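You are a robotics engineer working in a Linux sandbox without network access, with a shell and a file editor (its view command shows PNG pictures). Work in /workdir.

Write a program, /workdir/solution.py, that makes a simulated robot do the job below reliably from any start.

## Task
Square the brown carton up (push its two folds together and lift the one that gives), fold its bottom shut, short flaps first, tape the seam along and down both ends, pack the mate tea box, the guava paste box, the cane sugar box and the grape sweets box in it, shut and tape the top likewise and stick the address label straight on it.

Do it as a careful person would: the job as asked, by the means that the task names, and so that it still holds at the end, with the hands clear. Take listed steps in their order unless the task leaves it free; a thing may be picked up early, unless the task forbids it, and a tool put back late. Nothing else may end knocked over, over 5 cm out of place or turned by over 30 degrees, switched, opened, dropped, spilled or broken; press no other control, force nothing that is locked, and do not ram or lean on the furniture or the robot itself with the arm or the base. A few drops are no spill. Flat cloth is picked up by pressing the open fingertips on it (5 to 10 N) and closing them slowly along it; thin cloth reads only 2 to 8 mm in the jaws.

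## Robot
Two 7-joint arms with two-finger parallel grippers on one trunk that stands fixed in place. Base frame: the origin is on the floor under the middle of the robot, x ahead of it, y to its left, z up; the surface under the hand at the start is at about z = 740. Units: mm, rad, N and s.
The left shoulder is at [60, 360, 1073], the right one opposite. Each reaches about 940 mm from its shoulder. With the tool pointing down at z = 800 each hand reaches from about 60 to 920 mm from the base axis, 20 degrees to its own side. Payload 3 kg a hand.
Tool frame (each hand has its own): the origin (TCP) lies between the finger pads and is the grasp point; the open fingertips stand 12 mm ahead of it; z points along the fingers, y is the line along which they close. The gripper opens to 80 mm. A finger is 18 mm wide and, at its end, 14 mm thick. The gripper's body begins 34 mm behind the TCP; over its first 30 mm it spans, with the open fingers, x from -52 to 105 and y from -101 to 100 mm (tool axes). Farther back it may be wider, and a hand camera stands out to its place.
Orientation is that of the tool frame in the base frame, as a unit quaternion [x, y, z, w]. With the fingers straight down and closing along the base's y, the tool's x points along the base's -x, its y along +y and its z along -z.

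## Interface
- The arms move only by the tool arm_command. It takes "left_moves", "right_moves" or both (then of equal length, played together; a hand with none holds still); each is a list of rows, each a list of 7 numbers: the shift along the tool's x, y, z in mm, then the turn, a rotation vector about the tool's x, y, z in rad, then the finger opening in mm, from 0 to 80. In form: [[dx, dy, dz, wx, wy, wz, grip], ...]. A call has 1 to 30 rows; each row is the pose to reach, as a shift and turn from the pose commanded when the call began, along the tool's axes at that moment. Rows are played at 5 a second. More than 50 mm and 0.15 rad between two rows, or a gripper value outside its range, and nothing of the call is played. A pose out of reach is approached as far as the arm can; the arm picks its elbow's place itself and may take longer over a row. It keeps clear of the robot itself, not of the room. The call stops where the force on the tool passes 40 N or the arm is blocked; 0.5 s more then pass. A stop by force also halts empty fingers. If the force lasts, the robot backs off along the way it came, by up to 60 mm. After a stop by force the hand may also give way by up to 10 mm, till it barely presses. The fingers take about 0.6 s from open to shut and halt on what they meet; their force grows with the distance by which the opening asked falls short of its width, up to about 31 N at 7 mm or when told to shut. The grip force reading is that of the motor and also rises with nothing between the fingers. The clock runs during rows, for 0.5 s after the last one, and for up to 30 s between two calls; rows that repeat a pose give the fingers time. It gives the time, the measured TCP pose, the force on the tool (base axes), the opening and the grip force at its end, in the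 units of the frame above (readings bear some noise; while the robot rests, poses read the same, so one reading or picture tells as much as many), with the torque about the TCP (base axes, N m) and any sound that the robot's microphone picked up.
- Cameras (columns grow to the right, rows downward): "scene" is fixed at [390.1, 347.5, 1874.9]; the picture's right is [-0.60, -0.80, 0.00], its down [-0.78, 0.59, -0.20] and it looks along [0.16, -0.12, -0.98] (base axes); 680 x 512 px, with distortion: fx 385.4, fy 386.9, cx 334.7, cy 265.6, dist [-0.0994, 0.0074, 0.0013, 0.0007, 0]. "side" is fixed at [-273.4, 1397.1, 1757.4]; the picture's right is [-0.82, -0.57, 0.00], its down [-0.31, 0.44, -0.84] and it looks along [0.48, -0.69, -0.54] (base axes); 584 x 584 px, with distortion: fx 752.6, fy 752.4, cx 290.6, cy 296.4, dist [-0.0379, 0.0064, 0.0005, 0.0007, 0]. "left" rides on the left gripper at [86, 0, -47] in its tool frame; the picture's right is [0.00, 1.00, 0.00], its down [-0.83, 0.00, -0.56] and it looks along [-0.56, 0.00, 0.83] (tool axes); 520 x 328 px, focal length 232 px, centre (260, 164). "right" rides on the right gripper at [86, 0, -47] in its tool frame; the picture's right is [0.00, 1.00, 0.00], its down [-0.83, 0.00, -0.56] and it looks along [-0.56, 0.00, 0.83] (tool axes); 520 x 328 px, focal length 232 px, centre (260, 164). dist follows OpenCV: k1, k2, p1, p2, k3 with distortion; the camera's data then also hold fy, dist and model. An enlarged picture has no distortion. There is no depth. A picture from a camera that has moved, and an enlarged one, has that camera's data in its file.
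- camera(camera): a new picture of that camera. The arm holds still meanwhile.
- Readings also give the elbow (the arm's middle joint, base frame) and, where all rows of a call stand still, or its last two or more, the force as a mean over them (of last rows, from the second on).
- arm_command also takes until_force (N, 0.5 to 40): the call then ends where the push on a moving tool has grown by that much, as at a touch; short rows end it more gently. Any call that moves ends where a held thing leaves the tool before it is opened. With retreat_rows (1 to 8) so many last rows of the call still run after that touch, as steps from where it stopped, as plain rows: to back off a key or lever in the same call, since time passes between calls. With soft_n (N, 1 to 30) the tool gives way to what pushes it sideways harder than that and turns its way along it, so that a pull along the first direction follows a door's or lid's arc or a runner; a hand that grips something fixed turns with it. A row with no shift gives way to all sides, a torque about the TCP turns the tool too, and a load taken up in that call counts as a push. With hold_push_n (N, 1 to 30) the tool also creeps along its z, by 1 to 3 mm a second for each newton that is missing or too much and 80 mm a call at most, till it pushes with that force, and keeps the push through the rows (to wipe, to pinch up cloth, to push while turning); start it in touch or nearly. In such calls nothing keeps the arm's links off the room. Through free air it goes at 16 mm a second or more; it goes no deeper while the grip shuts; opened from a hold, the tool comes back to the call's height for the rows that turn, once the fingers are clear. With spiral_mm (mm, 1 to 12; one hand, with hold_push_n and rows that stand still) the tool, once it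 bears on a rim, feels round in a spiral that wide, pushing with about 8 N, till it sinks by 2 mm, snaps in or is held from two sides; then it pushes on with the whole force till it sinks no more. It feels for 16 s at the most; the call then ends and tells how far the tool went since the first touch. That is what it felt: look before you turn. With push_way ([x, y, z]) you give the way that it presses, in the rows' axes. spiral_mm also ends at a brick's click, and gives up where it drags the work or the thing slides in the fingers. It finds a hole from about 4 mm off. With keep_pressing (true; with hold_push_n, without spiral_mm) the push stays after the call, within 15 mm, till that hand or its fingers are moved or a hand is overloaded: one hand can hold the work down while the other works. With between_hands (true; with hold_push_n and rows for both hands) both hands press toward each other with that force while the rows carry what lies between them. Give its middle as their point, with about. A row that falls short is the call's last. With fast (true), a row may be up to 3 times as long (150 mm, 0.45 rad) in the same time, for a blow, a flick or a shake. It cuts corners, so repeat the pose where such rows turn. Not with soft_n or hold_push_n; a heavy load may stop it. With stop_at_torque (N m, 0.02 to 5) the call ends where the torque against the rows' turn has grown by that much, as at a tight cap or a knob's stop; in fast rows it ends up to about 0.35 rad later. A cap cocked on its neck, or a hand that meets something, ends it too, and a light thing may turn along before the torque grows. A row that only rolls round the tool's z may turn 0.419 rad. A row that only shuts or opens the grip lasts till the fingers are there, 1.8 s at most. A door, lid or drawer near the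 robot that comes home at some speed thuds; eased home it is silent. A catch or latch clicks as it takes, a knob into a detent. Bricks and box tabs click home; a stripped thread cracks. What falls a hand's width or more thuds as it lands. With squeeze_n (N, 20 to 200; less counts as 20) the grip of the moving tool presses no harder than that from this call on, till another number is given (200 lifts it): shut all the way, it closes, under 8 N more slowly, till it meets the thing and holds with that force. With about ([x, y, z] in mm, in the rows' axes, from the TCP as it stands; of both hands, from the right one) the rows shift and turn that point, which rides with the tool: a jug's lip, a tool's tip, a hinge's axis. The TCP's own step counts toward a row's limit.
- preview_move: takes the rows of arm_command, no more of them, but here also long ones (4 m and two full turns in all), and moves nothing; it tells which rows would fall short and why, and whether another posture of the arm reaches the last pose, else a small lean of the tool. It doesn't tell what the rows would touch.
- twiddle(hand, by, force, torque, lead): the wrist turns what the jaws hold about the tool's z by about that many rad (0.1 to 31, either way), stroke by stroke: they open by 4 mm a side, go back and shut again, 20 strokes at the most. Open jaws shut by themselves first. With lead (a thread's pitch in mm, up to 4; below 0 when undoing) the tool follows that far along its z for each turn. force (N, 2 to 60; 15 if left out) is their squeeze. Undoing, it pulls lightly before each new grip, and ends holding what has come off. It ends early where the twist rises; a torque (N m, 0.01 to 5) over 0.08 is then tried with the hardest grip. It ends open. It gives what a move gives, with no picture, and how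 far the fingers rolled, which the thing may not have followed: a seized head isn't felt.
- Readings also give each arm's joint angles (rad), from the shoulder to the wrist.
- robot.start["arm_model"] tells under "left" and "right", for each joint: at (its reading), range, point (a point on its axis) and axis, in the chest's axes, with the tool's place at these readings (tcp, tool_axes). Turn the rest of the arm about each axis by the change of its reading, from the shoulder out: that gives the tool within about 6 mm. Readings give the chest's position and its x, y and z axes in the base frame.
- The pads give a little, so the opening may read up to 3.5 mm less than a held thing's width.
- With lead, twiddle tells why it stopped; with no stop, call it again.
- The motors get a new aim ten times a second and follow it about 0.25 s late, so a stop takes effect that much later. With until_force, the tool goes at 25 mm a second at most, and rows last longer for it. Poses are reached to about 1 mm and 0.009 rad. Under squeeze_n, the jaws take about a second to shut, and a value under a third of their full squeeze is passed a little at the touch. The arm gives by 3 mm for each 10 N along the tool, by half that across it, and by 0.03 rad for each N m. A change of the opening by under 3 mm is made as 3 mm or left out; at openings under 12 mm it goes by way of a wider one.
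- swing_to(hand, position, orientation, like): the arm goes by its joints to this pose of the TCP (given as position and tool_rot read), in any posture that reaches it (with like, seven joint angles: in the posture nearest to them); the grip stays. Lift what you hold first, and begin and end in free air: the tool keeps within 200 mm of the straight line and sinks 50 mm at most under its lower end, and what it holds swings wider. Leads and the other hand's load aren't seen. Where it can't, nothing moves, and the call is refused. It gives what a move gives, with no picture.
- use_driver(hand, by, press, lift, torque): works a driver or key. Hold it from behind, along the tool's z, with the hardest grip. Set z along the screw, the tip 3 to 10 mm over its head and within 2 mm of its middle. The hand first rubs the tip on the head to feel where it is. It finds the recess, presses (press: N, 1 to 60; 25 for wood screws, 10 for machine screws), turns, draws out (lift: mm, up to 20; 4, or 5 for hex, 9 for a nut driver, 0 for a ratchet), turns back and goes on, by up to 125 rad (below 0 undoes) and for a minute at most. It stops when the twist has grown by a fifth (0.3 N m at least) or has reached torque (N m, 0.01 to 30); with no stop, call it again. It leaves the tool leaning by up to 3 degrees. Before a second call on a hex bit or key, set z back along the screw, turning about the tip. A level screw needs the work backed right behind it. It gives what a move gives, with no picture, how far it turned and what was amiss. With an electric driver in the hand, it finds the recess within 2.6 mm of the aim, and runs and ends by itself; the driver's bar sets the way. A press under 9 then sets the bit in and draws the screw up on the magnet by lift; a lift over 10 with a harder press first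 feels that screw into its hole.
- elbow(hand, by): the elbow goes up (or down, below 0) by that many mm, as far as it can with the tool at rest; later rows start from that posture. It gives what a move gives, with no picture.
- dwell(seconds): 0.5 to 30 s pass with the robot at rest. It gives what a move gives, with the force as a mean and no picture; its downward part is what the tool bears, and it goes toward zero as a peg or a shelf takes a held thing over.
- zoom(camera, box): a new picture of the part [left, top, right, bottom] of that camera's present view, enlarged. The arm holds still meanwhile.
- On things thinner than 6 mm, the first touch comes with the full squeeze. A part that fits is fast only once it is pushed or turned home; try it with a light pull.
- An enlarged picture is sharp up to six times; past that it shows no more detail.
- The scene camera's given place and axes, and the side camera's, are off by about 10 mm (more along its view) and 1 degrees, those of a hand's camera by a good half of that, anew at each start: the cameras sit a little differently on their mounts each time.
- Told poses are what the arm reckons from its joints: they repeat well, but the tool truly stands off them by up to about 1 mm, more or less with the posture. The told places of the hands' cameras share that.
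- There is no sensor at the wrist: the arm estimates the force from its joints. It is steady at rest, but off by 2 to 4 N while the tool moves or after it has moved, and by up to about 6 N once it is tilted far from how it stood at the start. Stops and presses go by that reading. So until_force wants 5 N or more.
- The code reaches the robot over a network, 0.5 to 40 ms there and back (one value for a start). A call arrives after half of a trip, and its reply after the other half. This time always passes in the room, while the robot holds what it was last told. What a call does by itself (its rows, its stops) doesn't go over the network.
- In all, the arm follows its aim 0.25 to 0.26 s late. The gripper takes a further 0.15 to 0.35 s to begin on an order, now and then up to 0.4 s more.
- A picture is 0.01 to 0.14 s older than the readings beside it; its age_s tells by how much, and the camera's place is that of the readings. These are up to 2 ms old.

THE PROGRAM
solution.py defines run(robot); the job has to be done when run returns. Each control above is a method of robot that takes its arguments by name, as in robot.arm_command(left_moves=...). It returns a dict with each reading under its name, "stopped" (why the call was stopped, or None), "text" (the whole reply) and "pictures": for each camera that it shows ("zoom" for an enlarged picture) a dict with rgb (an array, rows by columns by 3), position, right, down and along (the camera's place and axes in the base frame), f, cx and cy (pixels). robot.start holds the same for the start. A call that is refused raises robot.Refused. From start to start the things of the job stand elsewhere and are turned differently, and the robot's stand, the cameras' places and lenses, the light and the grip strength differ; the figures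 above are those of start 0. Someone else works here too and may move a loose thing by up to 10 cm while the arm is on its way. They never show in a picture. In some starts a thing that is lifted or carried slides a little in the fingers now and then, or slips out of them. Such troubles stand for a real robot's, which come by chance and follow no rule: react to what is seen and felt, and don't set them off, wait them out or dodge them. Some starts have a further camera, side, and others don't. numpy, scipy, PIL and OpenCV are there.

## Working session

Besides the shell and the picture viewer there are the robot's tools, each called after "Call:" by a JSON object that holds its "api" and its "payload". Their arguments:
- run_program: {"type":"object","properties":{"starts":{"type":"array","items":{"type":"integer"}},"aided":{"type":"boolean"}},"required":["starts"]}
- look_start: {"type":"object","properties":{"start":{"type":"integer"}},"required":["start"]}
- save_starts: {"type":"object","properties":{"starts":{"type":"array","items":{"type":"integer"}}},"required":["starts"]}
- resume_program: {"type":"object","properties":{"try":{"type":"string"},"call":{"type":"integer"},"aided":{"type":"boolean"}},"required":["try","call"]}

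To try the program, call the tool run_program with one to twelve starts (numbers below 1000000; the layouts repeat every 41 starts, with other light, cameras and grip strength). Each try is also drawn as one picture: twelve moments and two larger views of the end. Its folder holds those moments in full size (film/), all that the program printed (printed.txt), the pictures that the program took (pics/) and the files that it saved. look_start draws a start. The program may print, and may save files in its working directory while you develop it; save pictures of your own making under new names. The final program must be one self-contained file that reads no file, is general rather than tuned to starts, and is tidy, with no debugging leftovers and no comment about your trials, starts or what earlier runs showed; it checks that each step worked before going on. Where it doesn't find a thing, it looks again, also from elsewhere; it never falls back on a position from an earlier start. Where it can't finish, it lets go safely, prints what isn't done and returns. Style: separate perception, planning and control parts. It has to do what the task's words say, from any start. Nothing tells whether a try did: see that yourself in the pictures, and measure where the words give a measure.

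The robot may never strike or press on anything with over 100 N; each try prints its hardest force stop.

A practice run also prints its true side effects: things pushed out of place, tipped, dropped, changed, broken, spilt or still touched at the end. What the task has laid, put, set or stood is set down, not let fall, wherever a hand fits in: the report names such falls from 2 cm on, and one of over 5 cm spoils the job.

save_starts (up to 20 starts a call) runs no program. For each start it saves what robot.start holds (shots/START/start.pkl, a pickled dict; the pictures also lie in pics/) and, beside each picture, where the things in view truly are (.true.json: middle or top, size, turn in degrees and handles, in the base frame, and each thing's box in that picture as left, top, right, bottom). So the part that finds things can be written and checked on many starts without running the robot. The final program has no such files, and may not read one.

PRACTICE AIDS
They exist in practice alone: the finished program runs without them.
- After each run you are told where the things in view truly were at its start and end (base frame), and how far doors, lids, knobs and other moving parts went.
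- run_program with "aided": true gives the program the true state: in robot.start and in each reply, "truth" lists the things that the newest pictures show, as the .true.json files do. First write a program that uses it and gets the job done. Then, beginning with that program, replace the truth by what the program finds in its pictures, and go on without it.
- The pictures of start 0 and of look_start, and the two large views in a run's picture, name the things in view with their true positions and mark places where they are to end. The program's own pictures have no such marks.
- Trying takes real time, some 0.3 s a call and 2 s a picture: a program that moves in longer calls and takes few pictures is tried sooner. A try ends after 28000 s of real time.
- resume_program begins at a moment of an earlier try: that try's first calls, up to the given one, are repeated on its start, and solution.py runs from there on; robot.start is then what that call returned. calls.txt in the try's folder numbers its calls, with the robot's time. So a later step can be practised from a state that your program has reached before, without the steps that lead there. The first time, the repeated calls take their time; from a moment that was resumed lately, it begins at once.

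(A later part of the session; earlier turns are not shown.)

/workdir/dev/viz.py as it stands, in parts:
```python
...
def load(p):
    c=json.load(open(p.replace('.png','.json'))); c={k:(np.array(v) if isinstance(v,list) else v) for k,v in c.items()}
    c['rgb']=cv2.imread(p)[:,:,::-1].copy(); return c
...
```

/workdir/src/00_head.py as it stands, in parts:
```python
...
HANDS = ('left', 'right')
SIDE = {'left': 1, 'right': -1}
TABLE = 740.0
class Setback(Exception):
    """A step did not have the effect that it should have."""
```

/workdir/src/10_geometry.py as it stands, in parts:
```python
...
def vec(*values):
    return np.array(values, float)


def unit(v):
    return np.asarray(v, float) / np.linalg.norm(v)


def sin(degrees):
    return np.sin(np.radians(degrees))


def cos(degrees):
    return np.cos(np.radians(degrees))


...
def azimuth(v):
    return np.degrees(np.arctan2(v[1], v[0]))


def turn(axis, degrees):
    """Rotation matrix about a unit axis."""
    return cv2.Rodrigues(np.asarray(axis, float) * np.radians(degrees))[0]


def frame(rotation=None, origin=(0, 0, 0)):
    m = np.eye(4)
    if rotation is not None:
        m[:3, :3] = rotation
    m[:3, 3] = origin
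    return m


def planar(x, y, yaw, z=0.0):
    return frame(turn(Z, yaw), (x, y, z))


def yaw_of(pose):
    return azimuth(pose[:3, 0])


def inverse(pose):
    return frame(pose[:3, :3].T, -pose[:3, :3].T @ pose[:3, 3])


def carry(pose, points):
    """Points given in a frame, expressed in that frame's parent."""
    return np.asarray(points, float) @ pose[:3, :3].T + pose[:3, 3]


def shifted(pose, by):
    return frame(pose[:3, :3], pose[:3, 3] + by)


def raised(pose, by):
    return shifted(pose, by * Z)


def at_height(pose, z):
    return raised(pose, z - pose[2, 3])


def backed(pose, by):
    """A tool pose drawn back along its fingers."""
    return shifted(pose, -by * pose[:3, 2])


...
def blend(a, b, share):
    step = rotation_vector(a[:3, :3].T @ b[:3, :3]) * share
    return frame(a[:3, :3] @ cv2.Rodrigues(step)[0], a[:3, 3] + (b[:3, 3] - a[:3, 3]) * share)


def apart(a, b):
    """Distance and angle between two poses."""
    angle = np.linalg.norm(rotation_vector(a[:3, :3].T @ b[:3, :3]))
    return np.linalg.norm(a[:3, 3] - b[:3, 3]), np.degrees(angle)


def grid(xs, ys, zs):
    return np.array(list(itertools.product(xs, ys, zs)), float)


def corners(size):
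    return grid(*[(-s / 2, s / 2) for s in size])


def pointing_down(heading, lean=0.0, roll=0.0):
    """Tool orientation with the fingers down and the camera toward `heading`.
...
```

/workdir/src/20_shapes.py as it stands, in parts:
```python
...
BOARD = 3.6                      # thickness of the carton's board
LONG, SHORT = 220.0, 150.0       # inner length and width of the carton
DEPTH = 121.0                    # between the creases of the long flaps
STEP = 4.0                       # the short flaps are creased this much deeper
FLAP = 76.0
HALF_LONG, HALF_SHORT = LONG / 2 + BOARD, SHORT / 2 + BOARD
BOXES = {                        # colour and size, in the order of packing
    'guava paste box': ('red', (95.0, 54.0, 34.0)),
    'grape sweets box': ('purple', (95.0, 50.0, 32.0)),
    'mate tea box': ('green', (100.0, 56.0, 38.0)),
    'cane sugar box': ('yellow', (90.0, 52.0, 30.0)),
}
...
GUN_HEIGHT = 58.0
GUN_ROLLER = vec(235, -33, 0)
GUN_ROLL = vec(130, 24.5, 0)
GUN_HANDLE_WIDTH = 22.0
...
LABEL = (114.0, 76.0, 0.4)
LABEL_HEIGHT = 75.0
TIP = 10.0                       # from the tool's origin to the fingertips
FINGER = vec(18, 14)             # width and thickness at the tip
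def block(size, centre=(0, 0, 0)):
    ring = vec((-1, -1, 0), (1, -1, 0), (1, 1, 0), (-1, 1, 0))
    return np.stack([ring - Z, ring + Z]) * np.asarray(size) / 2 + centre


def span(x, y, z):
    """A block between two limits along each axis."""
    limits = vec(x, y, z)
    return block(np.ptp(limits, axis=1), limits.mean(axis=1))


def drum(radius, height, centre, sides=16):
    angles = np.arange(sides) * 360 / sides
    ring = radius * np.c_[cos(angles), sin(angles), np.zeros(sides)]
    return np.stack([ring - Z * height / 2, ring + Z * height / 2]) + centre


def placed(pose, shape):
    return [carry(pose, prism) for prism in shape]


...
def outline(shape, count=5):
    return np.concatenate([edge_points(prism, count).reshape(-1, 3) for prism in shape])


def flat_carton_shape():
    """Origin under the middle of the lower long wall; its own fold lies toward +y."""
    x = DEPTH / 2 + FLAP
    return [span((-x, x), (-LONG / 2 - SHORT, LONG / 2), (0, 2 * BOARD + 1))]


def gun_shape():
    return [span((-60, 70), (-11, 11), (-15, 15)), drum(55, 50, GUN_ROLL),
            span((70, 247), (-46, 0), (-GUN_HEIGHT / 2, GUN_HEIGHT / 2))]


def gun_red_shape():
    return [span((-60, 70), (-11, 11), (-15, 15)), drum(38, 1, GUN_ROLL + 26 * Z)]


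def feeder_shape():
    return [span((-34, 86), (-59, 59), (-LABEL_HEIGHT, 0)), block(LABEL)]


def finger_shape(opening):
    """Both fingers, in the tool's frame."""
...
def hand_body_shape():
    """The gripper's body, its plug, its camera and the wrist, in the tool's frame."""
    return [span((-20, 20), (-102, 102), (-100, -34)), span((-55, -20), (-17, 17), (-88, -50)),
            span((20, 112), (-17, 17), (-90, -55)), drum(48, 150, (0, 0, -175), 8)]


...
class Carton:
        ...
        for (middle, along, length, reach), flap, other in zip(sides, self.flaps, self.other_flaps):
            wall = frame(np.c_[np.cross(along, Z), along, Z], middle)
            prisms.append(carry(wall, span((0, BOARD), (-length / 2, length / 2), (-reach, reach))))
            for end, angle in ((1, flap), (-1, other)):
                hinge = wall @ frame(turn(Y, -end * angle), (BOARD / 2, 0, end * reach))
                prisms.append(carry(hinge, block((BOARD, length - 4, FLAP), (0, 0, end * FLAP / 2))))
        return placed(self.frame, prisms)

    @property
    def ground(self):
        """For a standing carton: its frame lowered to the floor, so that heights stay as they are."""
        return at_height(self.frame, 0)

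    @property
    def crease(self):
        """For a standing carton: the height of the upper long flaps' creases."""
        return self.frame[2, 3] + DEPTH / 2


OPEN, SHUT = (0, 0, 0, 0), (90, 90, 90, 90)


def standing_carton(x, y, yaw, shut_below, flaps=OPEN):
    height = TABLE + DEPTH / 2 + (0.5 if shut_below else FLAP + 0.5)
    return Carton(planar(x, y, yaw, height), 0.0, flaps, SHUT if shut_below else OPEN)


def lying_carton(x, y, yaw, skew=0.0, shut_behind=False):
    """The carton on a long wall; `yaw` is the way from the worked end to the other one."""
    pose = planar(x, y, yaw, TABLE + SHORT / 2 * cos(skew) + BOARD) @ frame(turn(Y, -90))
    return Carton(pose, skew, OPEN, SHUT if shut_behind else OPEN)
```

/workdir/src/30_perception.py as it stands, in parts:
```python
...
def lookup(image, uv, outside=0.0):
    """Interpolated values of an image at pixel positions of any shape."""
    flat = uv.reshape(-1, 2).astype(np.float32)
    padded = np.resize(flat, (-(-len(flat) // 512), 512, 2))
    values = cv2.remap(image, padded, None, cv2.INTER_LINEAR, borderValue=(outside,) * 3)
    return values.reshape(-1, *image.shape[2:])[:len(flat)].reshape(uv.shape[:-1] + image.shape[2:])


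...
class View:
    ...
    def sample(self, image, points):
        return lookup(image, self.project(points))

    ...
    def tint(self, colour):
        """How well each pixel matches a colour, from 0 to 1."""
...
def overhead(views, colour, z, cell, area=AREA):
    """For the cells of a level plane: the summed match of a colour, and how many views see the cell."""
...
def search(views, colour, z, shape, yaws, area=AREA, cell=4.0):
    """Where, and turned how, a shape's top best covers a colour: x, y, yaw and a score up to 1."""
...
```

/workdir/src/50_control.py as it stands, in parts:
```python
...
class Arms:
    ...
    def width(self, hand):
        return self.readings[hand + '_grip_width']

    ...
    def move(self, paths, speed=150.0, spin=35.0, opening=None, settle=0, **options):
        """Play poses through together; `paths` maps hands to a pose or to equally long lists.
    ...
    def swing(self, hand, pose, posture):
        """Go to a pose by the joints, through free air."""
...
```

```bash
cd /workdir; python3 - <<'E'
import re
s=open('src/20_shapes.py').read()
a=s.index('def flat_carton_shape'); b=s.index('def gun_shape')
s=s[:a]+s[b:]
s=s.replace("GUN_ROLLER = vec(235, -33, 0)\nGUN_ROLL = vec(130, 24.5, 0)","GUN_ROLLER = vec(235, -33, 0)\nGUN_ROLL = vec(129.5, 26, 0)")
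s=s.replace("return [span((-60, 70), (-11, 11), (-15, 15)), drum(38, 1, GUN_ROLL + 26 * Z)]","return [span((-60, 71), (-11, 11), (-14, 14)), drum(37, 1, GUN_ROLL + 27 * Z, 24)]")
s=s.replace("OPEN, SHUT = (0, 0, 0, 0), (90, 90, 90, 90)","OPEN, SHUT = (0, 0, 0, 0), (90, 90, 90, 90)\nFLAT = -88.0                     # the skew of the flat carton")
s=s.replace("(0.5 if shut_below else FLAP + 0.5)","(0.5 if shut_below else FLAP)")
s=s.replace('''    @property
    def ground(self):''','''    def moved(self, dx, dy, yaw):
        pose = frame(turn(Z, yaw) @ self.frame[:3, :3], self.frame[:3, 3] + (dx, dy, 0))
        return replace(self, frame=pose)

    @property
    def standing(self):
        return self.frame[2, 2] > 0.7

    @property
    def ground(self):''')
s=s.replace('''        """For a standing carton: its frame lowered to the floor, so that heights stay as they are."""
        return at_height(self.frame, 0)''','''        """A level frame on the floor under the carton, with y along the long walls."""
        return planar(*self.frame[:2, 3], azimuth(self.frame[:3, 1]) - 90)''')
open('src/20_shapes.py','w').write(s)
E
cat > src/32_finders.py <<'E'
def locate(views, colour, shape, z, guess, reaches=(8, 6, 4, 3, 2)):
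    """Fit a shape that lies level at a known height; returns its pose and the fit."""
    found = fit(views, colour, lambda v: placed(planar(*v, z), shape), guess[:3], (10, 10, 6), reaches)
    return planar(*found.values, z), found


def around(pose, radius):
    return pose[:2, 3, None] + vec(-radius, radius)


def place_of(pose):
    return vec(*pose[:2, 3], yaw_of(pose))


def find_box(views, name, near=None):
    """The pose of a box that lies on its large face, or None."""
    colour, size = BOXES[name]
    area = AREA if near is None else around(near, 200)
    guess = search(views, colour, TABLE + size[2], [block(size)], range(0, 180, 6), area)
    pose, found = locate(views, 'other', [block(size)], TABLE + size[2] / 2, guess)
    return pose if guess[3] > 0.25 and found.support > 0.45 else None


def find_gun(views):
    z = TABLE + GUN_HEIGHT / 2
    guess = search(views, 'red', z + 22, gun_red_shape(), range(0, 360, 5))
    pose, found = locate(views, 'red', gun_red_shape(), z, guess)
    return pose if guess[3] > 0.4 and found.support > 0.6 else None


def find_label(views):
    """The label is white with a dark feeder round it, but for the end that hangs over."""
    z, shape = TABLE + LABEL_HEIGHT, [block(LABEL)]
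    guess = search(views, 'white', z, shape, range(0, 180, 6))
    pose, found = locate(views, 'white', shape, z, guess)
    if guess[3] < 0.45 or found.support < 0.6:
        return None
    ends = [pose, pose @ planar(0, 0, 180)]
    feeder = grid(range(64, 82, 4), range(-48, 49, 8), [0])
    return max(ends, key=lambda end: share_of(views, 'other', carry(end, feeder)))


def share_of(views, colour, points):
    """The share of all sightings of some points that show a colour."""
    clear = [view.sample(view.clear, points) for view in views]
    match = sum(np.sum(view.sample(view.tint(colour), points) * seen) for view, seen in zip(views, clear))
    return match / max(np.sum(clear), 1)


def fit_carton(views, guess, reaches=(14, 10, 6, 4, 3, 2)):
    """Adjust a carton's place, skew and flaps to the views; returns it and the fit."""
    flat = guess.skew == FLAT

    def carton_of(values):
        if flat:
            return guess.moved(*values)
        carton = replace(guess.moved(*values[:3]), skew=guess.skew + values[3], flaps=tuple(guess.flaps + values[4:]))
        if not guess.standing:
            carton.frame[2, 3] = TABLE + SHORT / 2 * cos(carton.skew) + BOARD
        return carton

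    slack = (15, 15, 8) if flat else (15, 15, 8, 0.2 if guess.other_flaps == SHUT else 5, 6, 6, 6, 6)
    found = fit(views, 'brown', lambda values: carton_of(values).shape(), np.zeros(len(slack)), slack, reaches)
    return carton_of(found.values), found


def find_carton(views, guess):
    """The carton in the state that is expected, where it is expected or anywhere else; or None."""
    carton, found = fit_carton(views, guess)
    if found.support < 0.7:
        points = carry(inverse(guess.ground), outline(guess.shape(), 2))
        points = points[points[:, 2] < TABLE + 15]
        footprint = span(*zip(points.min(0), points.max(0)))
        x, y, yaw, _ = search(views, 'brown', TABLE + 5, [footprint], yaw_of(guess.ground) + np.arange(-88, 89, 4))
        other = fit_carton(views, guess.moved(*(vec(x, y, yaw) - place_of(guess.ground))))
        carton, found = max((carton, found), other, key=lambda pair: pair[1].support)
    return carton if found.support > 0.5 else None


def find_flat_carton(views):
    """The slots between the upper layer's flaps tell which way round the flat carton lies."""
    carton = find_carton(views, lying_carton(600, 0, 0, FLAT))
    if carton is None:
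        return None

    def slot_darkness(candidate):
        strip = grid([*range(-128, -68, 4), *range(72, 132, 4)], np.arange(-7, 8) + (LONG - SHORT) / 2, [TABLE + 11])
        points = carry(candidate.ground, strip)
        strips = [view.sample(view.brightness, points).reshape(-1, 15) for view in views
                  if view.sample(view.clear, points).min() > 0.99]
        return sum(np.mean(np.median(strip, 1) - strip.min(1)) for strip in strips)

    return fit_carton(views, max(carton, carton.moved(0, 0, 180), key=slot_darkness), (4, 3, 2))[0]


def map_table(views, known, cell):
    """The table's top as a mask, and the height of whatever stands on it besides the known shapes.

    An unknown thing is taken to rise away from the robot, up to a height in keeping with its width.
    """
    def mask_of(shape, margin):
        mask = np.zeros(blue.shape, np.uint8)
        for prism in shape:
            spots = np.round((prism[..., 1::-1].reshape(-1, 2) - AREA[::-1, 0]) / cell).astype(np.int32)
            cv2.fillConvexPoly(mask, cv2.convexHull(spots), 1)
        return cv2.dilate(mask, np.ones((2 * margin + 1,) * 2, np.uint8))

    match, seen = overhead(views, 'table', TABLE, cell)
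    blue = cv2.morphologyEx((match > np.maximum(0.7, 0.2 * seen)).astype(np.uint8), cv2.MORPH_OPEN, np.ones((3, 3)))
    blue = cv2.morphologyEx(blue, cv2.MORPH_CLOSE, np.ones((3, 3)))
    _, parts, stats, _ = cv2.connectedComponentsWithStats(blue)
    large = (stats[parts, cv2.CC_STAT_AREA] > 300) & (blue > 0)
    top = cv2.fillConvexPoly(np.zeros_like(blue), cv2.convexHull(cv2.findNonZero(large.astype(np.uint8))), 1)
    unknown = cv2.morphologyEx(top & (1 - blue) & (1 - mask_of(known, 2)), cv2.MORPH_OPEN, np.ones((5, 5)))
    _, parts, stats, _ = cv2.connectedComponentsWithStats(unknown)
    depth = np.zeros(blue.shape)
    for row in range(1, len(depth)):
        depth[row] = (depth[row - 1] + cell) * unknown[row]
    return top, np.minimum(1.45 * depth + 10, np.minimum(0.7 * cell * stats[parts, cv2.CC_STAT_WIDTH], 275)) * unknown


E
cat > src/40_planning.py <<'E'
# ======================================================================== planning

def distance_to(shape, points):
    """A lower bound of each point's distance from a shape; negative inside it."""
    nearest = np.full(len(points), np.inf)
    for lower, upper in shape:
        axis, sides = upper[0] - lower[0], np.roll(lower, -1, 0) - lower
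        normals = np.vstack([np.cross(sides, axis), axis, -axis])
        anchors = np.vstack([lower, upper[0], lower[0]])
        normals *= np.sign(np.sum(normals * (anchors - (lower + upper).mean(0) / 2), 1))[:, None]
        normals /= np.linalg.norm(normals, axis=1)[:, None]
        nearest = np.minimum(nearest, np.max(points @ normals.T - np.sum(normals * anchors, 1), axis=1))
    return nearest


def hand_points(poses, opening):
    points = np.vstack([outline(finger_shape(opening), 4), outline(hand_body_shape(), 7)])
    return np.vstack([carry(pose, points) for pose in poses])


class Room:
    """The table and what stands on it, the carton aside."""

    CELL = 5.0

    def __init__(self):
        self.things = {}
        self.top = self.relief = None

    def shape(self, name):
        own = gun_shape() if name == 'gun' else feeder_shape() if name == 'label' else [block(BOXES[name][1])]
        return placed(self.things[name], own)

    def shapes(self, without=()):
        return [prism for name in self.things if name not in without for prism in self.shape(name)]

    def _cells(self, image, points):
        return lookup(image.astype(np.float32), (points[:, 1::-1] - AREA[::-1, 0]) / self.CELL)

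    def on_table(self, points):
        return self._cells(self.top, points) > 0.5

    def gaps(self, points, without=(), more=()):
        gaps = distance_to(self.shapes(without) + list(more), points)
        if self.relief is not None:
            relief = self._cells(cv2.dilate(self.relief, np.ones((3, 3))), points)
            gaps = np.minimum(gaps, np.where(relief > 1, 0.6 * (points[:, 2] - TABLE - relief), np.inf))
        return gaps

    def clearance(self, points, without=(), more=()):
        return self.gaps(points, without, more).min()


def densified(poses, step=70.0, angle=25.0):
    dense = [poses[0]]
    for a, b in zip(poses, poses[1:]):
        count = int(np.max(apart(a, b) / vec(step, angle))) + 1
        dense += [blend(a, b, (i + 1) / count) for i in range(count)]
    return dense


class Arm:
    """The kinematics of one arm."""

    # Postures to begin a search from: fingers down, toward the other hand, and ahead in two ways.
    SEEDS = ((0.2, 0.3, 0, 1.9, 0, 1), (0.4, 0.4, -0.3, 2.1, 1.4, 1.3),
             (1.1, 0.6, 0, 2.1, -2, 1.4), (0.4, 0, 0.1, 2.5, -2.6, 1))

    def __init__(self, model, chest, side):
        self.side = side
        self.at, self.limits = np.array(model['at']), np.array(model['range'])
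        self.points = carry(chest, model['point'])
        self.axes = np.array([chest[:3, :3] @ unit(axis) for axis in model['axis']])
        self.tool = chest @ frame(Rotation.from_matrix(np.transpose(model['tool_axes'])).as_matrix(), model['tcp'])

    def forward(self, joints):
        """The tool's pose, and each joint's axis and a point on it."""
        rotation, offset = np.eye(3), np.zeros(3)
        axes, points = np.empty((2, 7, 3))
        for i, angle in enumerate(joints - self.at):
            axes[i], points[i] = rotation @ self.axes[i], rotation @ self.points[i] + offset
            rotation = rotation @ cv2.Rodrigues(self.axes[i] * angle)[0]
            offset = points[i] - rotation @ self.points[i]
        return frame(rotation, offset) @ self.tool, axes, points

    def solve(self, goal, joints):
        """Joint angles near the given ones that reach a pose, or None."""
        middle, half = self.limits.mean(1), np.ptp(self.limits, axis=1) / 2
        for step in range(50):
            tool, axes, points = self.forward(joints)
            error = np.r_[(goal[:3, 3] - tool[:3, 3]) / 300, cv2.Rodrigues(goal[:3, :3] @ tool[:3, :3].T)[0].ravel()]
            if step > 3 and np.abs(error).max() < 0.003:
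                return joints
            jacobian = np.vstack([np.cross(axes, tool[:3, 3] - points).T / 300, axes.T])
            undo = jacobian.T @ np.linalg.inv(jacobian @ jacobian.T + 1e-3 * np.eye(6))
            ease = -0.15 * ((joints - middle) / half) ** 5 * (step < 25)
            change = undo @ (error - jacobian @ ease) + ease
            joints = np.clip(joints + change * min(1, 0.4 / (np.abs(change).max() + 1e-9)), *self.limits.T)
        return None

    def follow(self, poses, joints):
        """The joint angles along a path, or None if the arm cannot stay on it."""
        track = []
        for pose in densified(poses):
            joints = self.solve(pose, joints)
            if joints is None or track and np.abs(joints - track[-1]).max() > 1.2:
                return None
            track.append(joints)
        return np.array(track)

    def comfort(self, track, room, more=()):
        """High when the joints keep off their ends, the elbow is up and out and the links are clear."""
        if track is None:
            return -np.inf
        spare = min((track - self.limits[:, 0]).min(), (self.limits[:, 1] - track).min(), track[:, 3].min() - 0.5)
        points = np.array([self.forward(joints)[2] for joints in track])
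        elbow, wrist, last = points[:, 3], points[:, 5], points[:, 6]
        links = np.vstack([elbow, (elbow + wrist) / 2, wrist, last])
        gap = min(room.clearance(links, more=more), links[:, 2].min() - TABLE) - 55
        return (min(spare, 0.3) + min(gap, 25) / 100 + (elbow[:, 2].min() - 1300) / 2000
                + min((self.side * elbow[:, 1]).min() - 250, 0) / 2000)

    def best_track(self, poses, room, more=()):
        """The most comfortable way to follow a path: its comfort and its joint angles."""
        starts = []
        for seed, roll in itertools.product(self.SEEDS, (-2.4, -0.8, 0.8)):
            joints = self.solve(poses[0], vec(*seed, roll))
            if joints is not None and all(np.abs(joints - other).max() > 0.5 for other in starts):
                starts.append(joints)
        tracks = [self.follow(poses, joints) for joints in starts] + [None]
        return max(((self.comfort(track, room, more), track) for track in tracks), key=lambda pair: pair[0])


def fingertips(rotation, point):
    """The tool pose that has the middle of its fingertips at a point."""
    return frame(rotation, point - TIP * rotation[:, 2])


def touching(rotation, point, normal, opening, gap=0.0):
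    """The tool pose whose fingertips stand over a point and, with their nearest corner, at its plane."""
    half = opening / 2 + FINGER[1]
    nearest = np.min(corners((FINGER[0], 2 * half, 0)) @ rotation.T @ normal)
    return fingertips(rotation, point + normal * (gap - nearest))


def in_frame(base, poses):
    return [base @ pose for pose in poses]


def watching(hand, x, y, z):
    """A pose from which a hand's camera looks at a place from that hand's own side."""
    return frame(pointing_down(90 * SIDE[hand], -4), (x - 20, y + 190 * SIDE[hand], z))


def survey_poses(hand):
    stations = ((540, 340, 180, -10), (600, 400, 90, -15), (640, 300, 20, -20), (600, 320, 90, -40), (580, 200, 90, -4))
    return [frame(pointing_down(SIDE[hand] * heading, lean), (x, SIDE[hand] * y, 1130)) for x, y, heading, lean in stations]


E
cat > src/42_moves.py <<'E'
class Squaring:
    """Pushing the flat carton's folds together, so that it opens as a diamond on its lower crease.

    The `leading` hand has the fold of the lower long wall, the `trailing` hand the other one.
    """

    # opening of the carton, lift of the lower long wall, lean of the two hands, push
    STAGES = ((6, 0, 4.5, 4.5, 32), (12, 0, 5, 5, 28), (20, 2, 6, 5, 22), (30, 6, 8, 4, 18), (45, 14, 10, 2, 14),
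              (60, 22, 13, 0, 0), (75, 28, 16, 0, 0), (90, 34, 20, 0, 0), (105, 39, 26, -3, 0),
              (115, 42, 32, -5, 0), (125, 44, 38, -5, 0), (133, 46, 43, -5, 0))
    BEGINNING = (2, 0, 4.5, 4.5)
    RETURN = ((110, 40, 30, -3), (95, 34, 24, 0), (88, 22, 25, 0), (86, 11, 28, 0))
    OPENING = 30

    def __init__(self, carton, along):
        self.base = carton.ground @ frame(origin=(along, (SHORT - LONG) / 2, TABLE + 4))
        self.leading, self.trailing = HANDS if self.base[1, 1] > 0 else HANDS[::-1]

    def poses(self, opened, lift, lead_lean, trail_lean, press=0.0):
        lead = LONG * vec(0, cos(lift), sin(lift))
        trail = SHORT * vec(0, -cos(opened - lift), sin(opened - lift))
        out = unit(lead - trail) * (BOARD * sin(opened / 2) - press)
        poses = {}
        for hand, fold, rotation, below in ((self.leading, lead + out, pointing_down(90, lead_lean), min(1 + 2 * lift, 6)),
                                            (self.trailing, trail - out, pointing_down(-90, -trail_lean), min(7 + lift, 10))):
            poses[hand] = self.base @ fingertips(rotation, fold + FINGER[0] / 2 * rotation[:, 0] + below * rotation[:, 2])
        return poses

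    def hover(self, height):
        """The hands beside the folds, not yet touching."""
        poses = self.poses(*self.BEGINNING, press=-6)
        return {hand: raised(pose, height + (hand == self.trailing) * 0.5) for hand, pose in poses.items()}

    def path(self, hand):
        stages = [stage[:4] for stage in self.STAGES[3::2]] + list(self.RETURN)
        return [self.hover(60)[hand], self.hover(0)[hand]] + [self.poses(*stage)[hand] for stage in stages]

    def clearance(self, room):
        return min(room.clearance(hand_points(self.path(hand), self.OPENING)) for hand in HANDS)

    def result(self):
        """The carton as it should lie afterward."""
        skew = -10.0
        centre = carry(self.base, (0, LONG / 2 + SHORT / 2 * sin(skew), 0))
        return lying_carton(*centre[:2], yaw_of(self.base), skew)


def plan_squaring(carton, room):
    """The place along the folds at which the hands have the most room."""
    return max((Squaring(carton, along) for along in (0, -20, 20, -35, 35)),
               key=lambda plan: min(plan.clearance(room), 8))


def plan_drag(carton, room):
    """The shortest shift of the flat carton that leaves the hands room at its folds."""
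    own = outline(carton.shape(), 9)

    def merit(shift):
        moved = carton.moved(*shift)
        swept = np.vstack([outline(carton.moved(*shift * share).shape(), 9) for share in (0.5, 1)])
        if room.on_table(carry(moved.ground, grid((-70, 70), (-110, 110), (0,)))).mean() < 1:
            return -np.inf
        return (min(Squaring(moved, 0).clearance(room), 12) - np.linalg.norm(shift) / 40
                + 3 * min(room.clearance(swept) - min(room.clearance(own), 5), 0))

    return max(grid(range(-120, 1, 20), (-30, -15, 0, 15, 30), (0,)), key=merit)


def carried(carton, goal, room, steps=8):
    """Frames that take a carton to a goal, low over the table and clear of what stands on it."""
    own = carry(inverse(carton.frame), outline(carton.shape(), 4))
    frames = []
    for share in np.linspace(0, 1, steps + 1):
        pose = blend(carton.frame, goal, share)
        pose = raised(pose, TABLE + 30 - carry(pose, own)[:, 2].min())
        while 0 < share < 1 and room.clearance(carry(pose, own)) < 18 and pose[2, 3] < TABLE + 300:
            pose = raised(pose, 15)
        frames.append(pose)
    for i in range(1, steps):
        frames[i] = at_height(frames[i], max(frames[i][2, 3], frames[i - 1][2, 3] - 25, frames[i + 1][2, 3] - 25))
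    return frames


@dataclass
class Carry:
    hand: str
    grasp: np.ndarray
    path: list
    goal: object


def plan_stand_up(carton, spot, room, arms):
    """Pinch the upper long flap of the lying carton and stand it at the spot, that flap's end up."""
    goal = standing_carton(*spot, carton.other_flaps == SHUT)
    options = []
    for hand, slant, along, roll in itertools.product(HANDS, (0, -25, 25, -45, 45), (0, -45, 45), (90, -90)):
        rotation = turn(X, slant) @ pointing_down(roll)
        own = frame(rotation, (SHORT / 2 * cos(carton.skew) + BOARD / 2, SHORT / 2 * sin(carton.skew) + along,
                               DEPTH / 2 + FLAP - 22 * cos(slant)))
        options.append((abs(slant) / 300 + abs(along) / 900, hand, own))
    frames = carried(carton, goal.frame, room)
    best, best_merit = None, -np.inf
    for penalty, hand, own in sorted(options, key=lambda option: option[0]):
        if best_merit > 0.5 - penalty:
            break
        grasp = carton.frame @ own
        path = [pose @ own for pose in frames] + [goal.frame @ own]
        approach = [raised(backed(grasp, 55), 150), backed(grasp, 55), grasp]
        gap = room.clearance(hand_points(approach + path, 50))
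        comfort, _ = arms[hand].best_track(approach + path[::2] + path[-1:], room)
        if comfort + min(gap - 10, 0) / 30 - penalty > best_merit:
            best, best_merit = Carry(hand, grasp, path, goal), comfort + min(gap - 10, 0) / 30 - penalty
    if best is None:
        raise Setback('no arm can stand the carton up from where it lies')
    return best


def short_flap_poses(carton, angle, gap=0.0):
    """Both shut hands on the short flaps; they begin at the sharp corners, which squares the carton."""
    radius = np.interp(angle, (0, 60, 90, 120, 150), (55, 50, 40, 32, 30))
    lean, twist = np.interp(angle, (0, 60, 110, 150), (50, 40, 22, 10)), np.interp(angle, (60, 100), (10, 22))
    aside = np.interp(angle, (20, 60), (np.clip(2 * carton.skew, -15, 15), 0))
    poses = {}
    for hand, side in SIDE.items():
        crease = vec(side * aside, side * (LONG + BOARD) / 2, carton.crease - STEP)
        up, out = vec(0, -side * sin(angle), cos(angle)), vec(0, side * cos(angle), sin(angle))
        rotation = pointing_down(180 - side * twist, 0, -side * lean)
        poses[hand] = carton.ground @ touching(rotation, crease + radius * up, out, 0, BOARD / 2 + gap)
    return poses


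LONG_FLAP_SIDE = {'left': 1, 'right': -1}     # the left hand takes the far flap, the right one the near flap
SHUTTING_OPENING = 40


def long_flap_poses(carton, angle, gap=0.0):
    """Both hands outside the long flaps: against the edge of one that leans out, else on its face."""
    poses = {}
    for hand, side in LONG_FLAP_SIDE.items():
        lean = np.interp(angle, (0, 10, 30, 88), (0, 0, 0, 8) if side > 0 else (0, 25, 45, 45))
        rotation = pointing_down(90 - 90 * side, lean)
        crease = vec(side * (SHORT + BOARD) / 2, 0, carton.crease)
        up, out = vec(-side * sin(angle), 0, cos(angle)), vec(side * cos(angle), 0, sin(angle))
        if angle < 0:
            edge = crease + FLAP * up + (FINGER[0] / 2 + BOARD / 2 + gap) * side * X
            pose = fingertips(rotation, edge - 16 * Z)
        else:
            radius = np.interp(angle, (0, 30, 50, 70, 88), (58, 52, 48, 42, 38))
            pose = touching(rotation, crease + radius * up, out, SHUTTING_OPENING, BOARD / 2 + gap)
        poses[hand] = carton.ground @ pose
    return poses


def spreading_poses(carton, angle, gap=0.0):
    """Both open hands inside the long flaps, side by side, bending them outward."""
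    poses = {}
    for hand, side in LONG_FLAP_SIDE.items():
        crease = vec(side * SHORT / 2, side * 40, carton.crease)
        up, inward = vec(side * sin(angle), 0, cos(angle)), vec(-side * cos(angle), 0, sin(angle))
        rotation = pointing_down(90 - 90 * side, 0 if side > 0 else 15)
        poses[hand] = carton.ground @ touching(rotation, crease + 56 * up, inward, 80, BOARD / 2 + gap)
    return poses


HOLDING_OPENING = 72


def holding_pose(carton, along, lean, height):
    """The left hand astride the seam, its fingertips at a height over the shut flaps."""
    return carton.ground @ fingertips(pointing_down(90, lean), vec(0, along, carton.crease + 2 + height))


GUN_GRIP = frame(pointing_down(180), (55, 0, 2))


def gun_grasp(gun, room, more=()):
    """The grasp on the gun's handle, leaning no more than the things beside it ask for."""
    grasps = [gun @ GUN_GRIP @ frame(turn(X, lean)) for lean in (0, 6, -6, 12, -12)]
    return max(grasps, key=lambda grasp: min(room.clearance(hand_points([grasp], 50), ['gun'], more), 6))


def taping_pose(carton, along, height, slant):
    """The gun's roller over the seam, at a height from the shut flaps; it leads the hand by `slant`."""
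    forward = vec(0, sin(slant), -cos(slant))
    rotation = np.c_[forward, np.cross(-X, forward), -X]
    roller = vec(0, along, carton.crease + 2 + height)
    return carton.ground @ frame(rotation, roller - rotation @ GUN_ROLLER) @ GUN_GRIP


class Tipping:
    """Laying the carton on its far wall, squeezed between both hands at its ends."""

    OPENING = 36

    def __init__(self, carton):
        self.carton = carton
        self.goal = lying_carton(*carry(carton.ground, (max(12, 585 - carton.frame[0, 3]), 0, 0))[:2],
                                 yaw_of(carton.ground), shut_behind=True)

    def hands(self, pose, gap):
        poses = {}
        for hand, side in SIDE.items():
            rotation = turn(Z, 6 * side) @ turn(Y, 62) @ np.c_[-Z, side * X, -side * Y]
            poses[hand] = pose @ touching(rotation, vec(28 - HALF_SHORT, side * HALF_LONG, DEPTH / 2 - 36),
                                          side * Y, self.OPENING, gap)
        return poses

    def frames(self):
        own = carry(inverse(self.carton.frame), outline(self.carton.shape(), 2))
        end = self.goal.frame @ frame(turn(Y, 180))
        frames = [blend(self.carton.frame, end, share) for share in np.linspace(0, 1, 10)]
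        return [raised(pose, TABLE + 14 - carry(pose, own)[:, 2].min()) for pose in frames] + [end]


def box_grasps(name, pose):
    """The two grasps across a box, each off its middle toward the hand's camera and leaning away from that."""
    height = BOXES[name][1][2]
    return [pose @ planar(0, 0, heading) @ frame(pointing_down(0, -20), (18, 0, height / 2 - 5)) for heading in (0, 180)]


def packing_path(carton, name, in_hand):
    """The hand's way down into the carton: two boxes side by side, then two on top of their middle."""
    names = list(BOXES)
    place = names.index(name)
    roll, lean = ((18, 26), (-18, 26), (0, 20), (0, 20))[place]
    heights = [BOXES[other][1][2] for other in names]
    floor = TABLE + 2 * BOARD + (max(heights[:2]) + sum(heights[2:place]) if place > 1 else 0)

    def pose(rolled, z):
        rotation = turn(X, rolled) @ pointing_down(0, -lean)
        return carton.ground @ planar(0, 0, 180) @ frame(rotation, (18, 67 * rotation[1, 2], z))

    z = floor + 2 - carry(pose(roll, 0) @ in_hand, corners(BOXES[name][1]))[:, 2].min()
    return [pose(0, carton.crease + 160), pose(0, carton.crease + 70), pose(0, max(z + 12, carton.crease - 6)),
            pose(roll, max(z + 12, carton.crease - 31)), pose(roll, z + 12), pose(roll, z)]


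LABEL_PITCH = 52.0               # how far the fingers that take the label point down
LABEL_BITE = 11.0
LABEL_OPENING = 30


def label_rotation():
    """Fingers ahead along x and down, one above the other."""
    return turn(Y, LABEL_PITCH) @ np.c_[-Y, -Z, X]


def peeling_path(label):
    """Hook the lower finger under the label's free end, bend that end up to the fingers' slope, and peel."""
    rotation, third = label_rotation(), LABEL[0] / 3
    ahead, up = rotation[:, 2], -rotation[:, 1]
    end = vec(-LABEL[0] / 2, 0, 0)
    hook = end + LABEL_BITE * ahead + (LABEL_OPENING / 2 - 4) * up
    pinch = end + third * X - (third - LABEL_BITE) * ahead
    points = [hook - 60 * ahead, hook - 25 * ahead, hook, pinch, pinch + (0, 0, 40), pinch + (-10, 0, 135)]
    return [label @ fingertips(rotation, point) for point in points]


LABEL_PLACE = vec(-35, 0, 0)     # the label's middle on the carton's top


def laying_path(carton):
    """Touch the hanging end of the label down, then lay the rest back along the seam."""
    rotation = turn(Z, 90) @ label_rotation()
    stations = ((47, 170), (47, 100), (46, 80), (68, 58), (82, 39), (88, 26))
    return [carton.ground @ fingertips(rotation, LABEL_PLACE + (0, LABEL[0] / 2 - back, carton.crease + 2 + height))
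            for back, height in stations]


def plan_spot(room):
    """Where the carton stands for the work: in easy reach, and out of the way of all that is picked up."""
    yaw = 8.0
    picks = [[hand_points([grasp], 80) for grasp in box_grasps(name, room.things[name])] for name in BOXES]
    picks.append([hand_points([gun_grasp(room.things['gun'], room)], 50)])

    def merit(spot):
        carton = standing_carton(*spot, True, (-55, -55, 0, 0))
        bulk = placed(carton.ground, [span((-HALF_SHORT, HALF_SHORT), (-HALF_LONG, HALF_LONG), (TABLE, TABLE + 220)),
                                      span((-140, 140), (-110, 110), (carton.crease, carton.crease + 50))])
        feet = carry(carton.ground, grid((-HALF_SHORT - 8, HALF_SHORT), (-HALF_LONG, HALF_LONG), (0,)))
        gaps = [room.clearance(outline(bulk, 12)), room.clearance(hand_points([long_flap_poses(carton, -60, 8)['left']], 40))]
        gaps += [max(distance_to(bulk, points).min() for points in options) for options in picks]
        return (np.minimum(gaps, 25).sum() + 3 * np.minimum(gaps, 8).sum() - 300 * np.sum(~room.on_table(feet))
                - abs(spot[0] - 580) / 4 - abs(spot[1] - 15) / 8 - max(spot[1] - 35, 0))

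    return max(grid(range(545, 681, 15), range(-105, 66, 15), (yaw,)), key=merit)


E
cat > src/52_mover.py <<'E'
class Mover:
    """Takes the hands from one piece of work to the next, high over the table."""

    CRUISE = 1130.0

    def __init__(self, arms, room):
        self.arms, self.room = arms, room
        start = arms.robot.start
        chest = frame(np.transpose(start['chest axes']), start['chest position'])
        self.models = {hand: Arm(start['arm_model'][hand], chest, SIDE[hand]) for hand in HANDS}
        self.height = self.CRUISE

    def aloft(self, hand, pose, joints):
        """A pose lifted to cruising height, and drawn toward the shoulder if it is out of reach there."""
        model = self.models[hand]
        high = at_height(pose, max(self.height + 60 * abs(pose[2, 1]), pose[2, 3]))
        for _ in range(8):
            track = model.follow([pose, high], joints)
            if track is not None and track[-1, 3] > min(0.75, joints[3] - 0.05):
                return high, track[-1]
            high = shifted(high, 30 * unit((model.points[0] - high[:3, 3]) * (1, 1, 0)))
        return raised(pose, 100), joints

    def rise(self, *hands):
        paths = {}
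        for hand in hands:
            pose = self.arms.aim[hand]
            high, _ = self.aloft(hand, pose, self.arms.joints(hand))
            if apart(pose, high)[0] > 5:
                paths[hand] = [raised(pose, (high[2, 3] - pose[2, 3]) / 2), high]
        if paths:
            self.arms.move(paths, speed=240)

    def travel(self, paths, opening=None, more=()):
        """Bring hands to the first poses of their paths, in postures that can follow those paths."""
        self.rise(*paths)
        straight, descents = {}, {}
        for hand, path in paths.items():
            model = self.models[hand]
            comfort, track = model.best_track(path, self.room, more)
            if track is None:
                raise Setback(f'the work is out of the {hand} arm\'s reach')
            high, posture = self.aloft(hand, path[0], track[0])
            across = model.follow([self.arms.aim[hand], high], self.arms.joints(hand))
            if across is not None and np.abs(across[-1] - posture).max() < 0.6 and model.comfort(across, self.room) > 0.2:
                straight[hand] = high
            else:
                self.arms.swing(hand, high, posture)
            descents[hand] = [raised(path[0], (high[2, 3] - path[0][2, 3]) / 2), path[0]]
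        if straight or opening:
            self.arms.move({hand: straight.get(hand, self.arms.aim[hand]) for hand in paths}, 240, 41, opening)
        if any(apart(self.arms.aim[hand], path[0])[0] > 1 for hand, path in paths.items()):
            self.arms.move(descents, speed=200)

    def park(self, *hands):
        self.travel({hand: [frame(pointing_down(90 * SIDE[hand]), (500, 400 * SIDE[hand], self.height))] for hand in hands})


E
python3 - <<'E'
import pickle
s=pickle.load(open('/workdir/shots/0/start.pkl','rb')); print([k for k in s])
E
```

```text
['stopped', 'text', 'clock', 'left_position', 'left_tool_rot', 'left_contact_force', 'left_moment', 'left_grip_width', 'left_grip_force', 'left_joint angles', 'left_elbow', 'right_position', 'right_tool_rot', 'right_contact_force', 'right_moment', 'right_grip_width', 'right_grip_force', 'right_joint angles', 'right_elbow', 'chest position', 'chest axes', 'pictures', 'arm_model']
```

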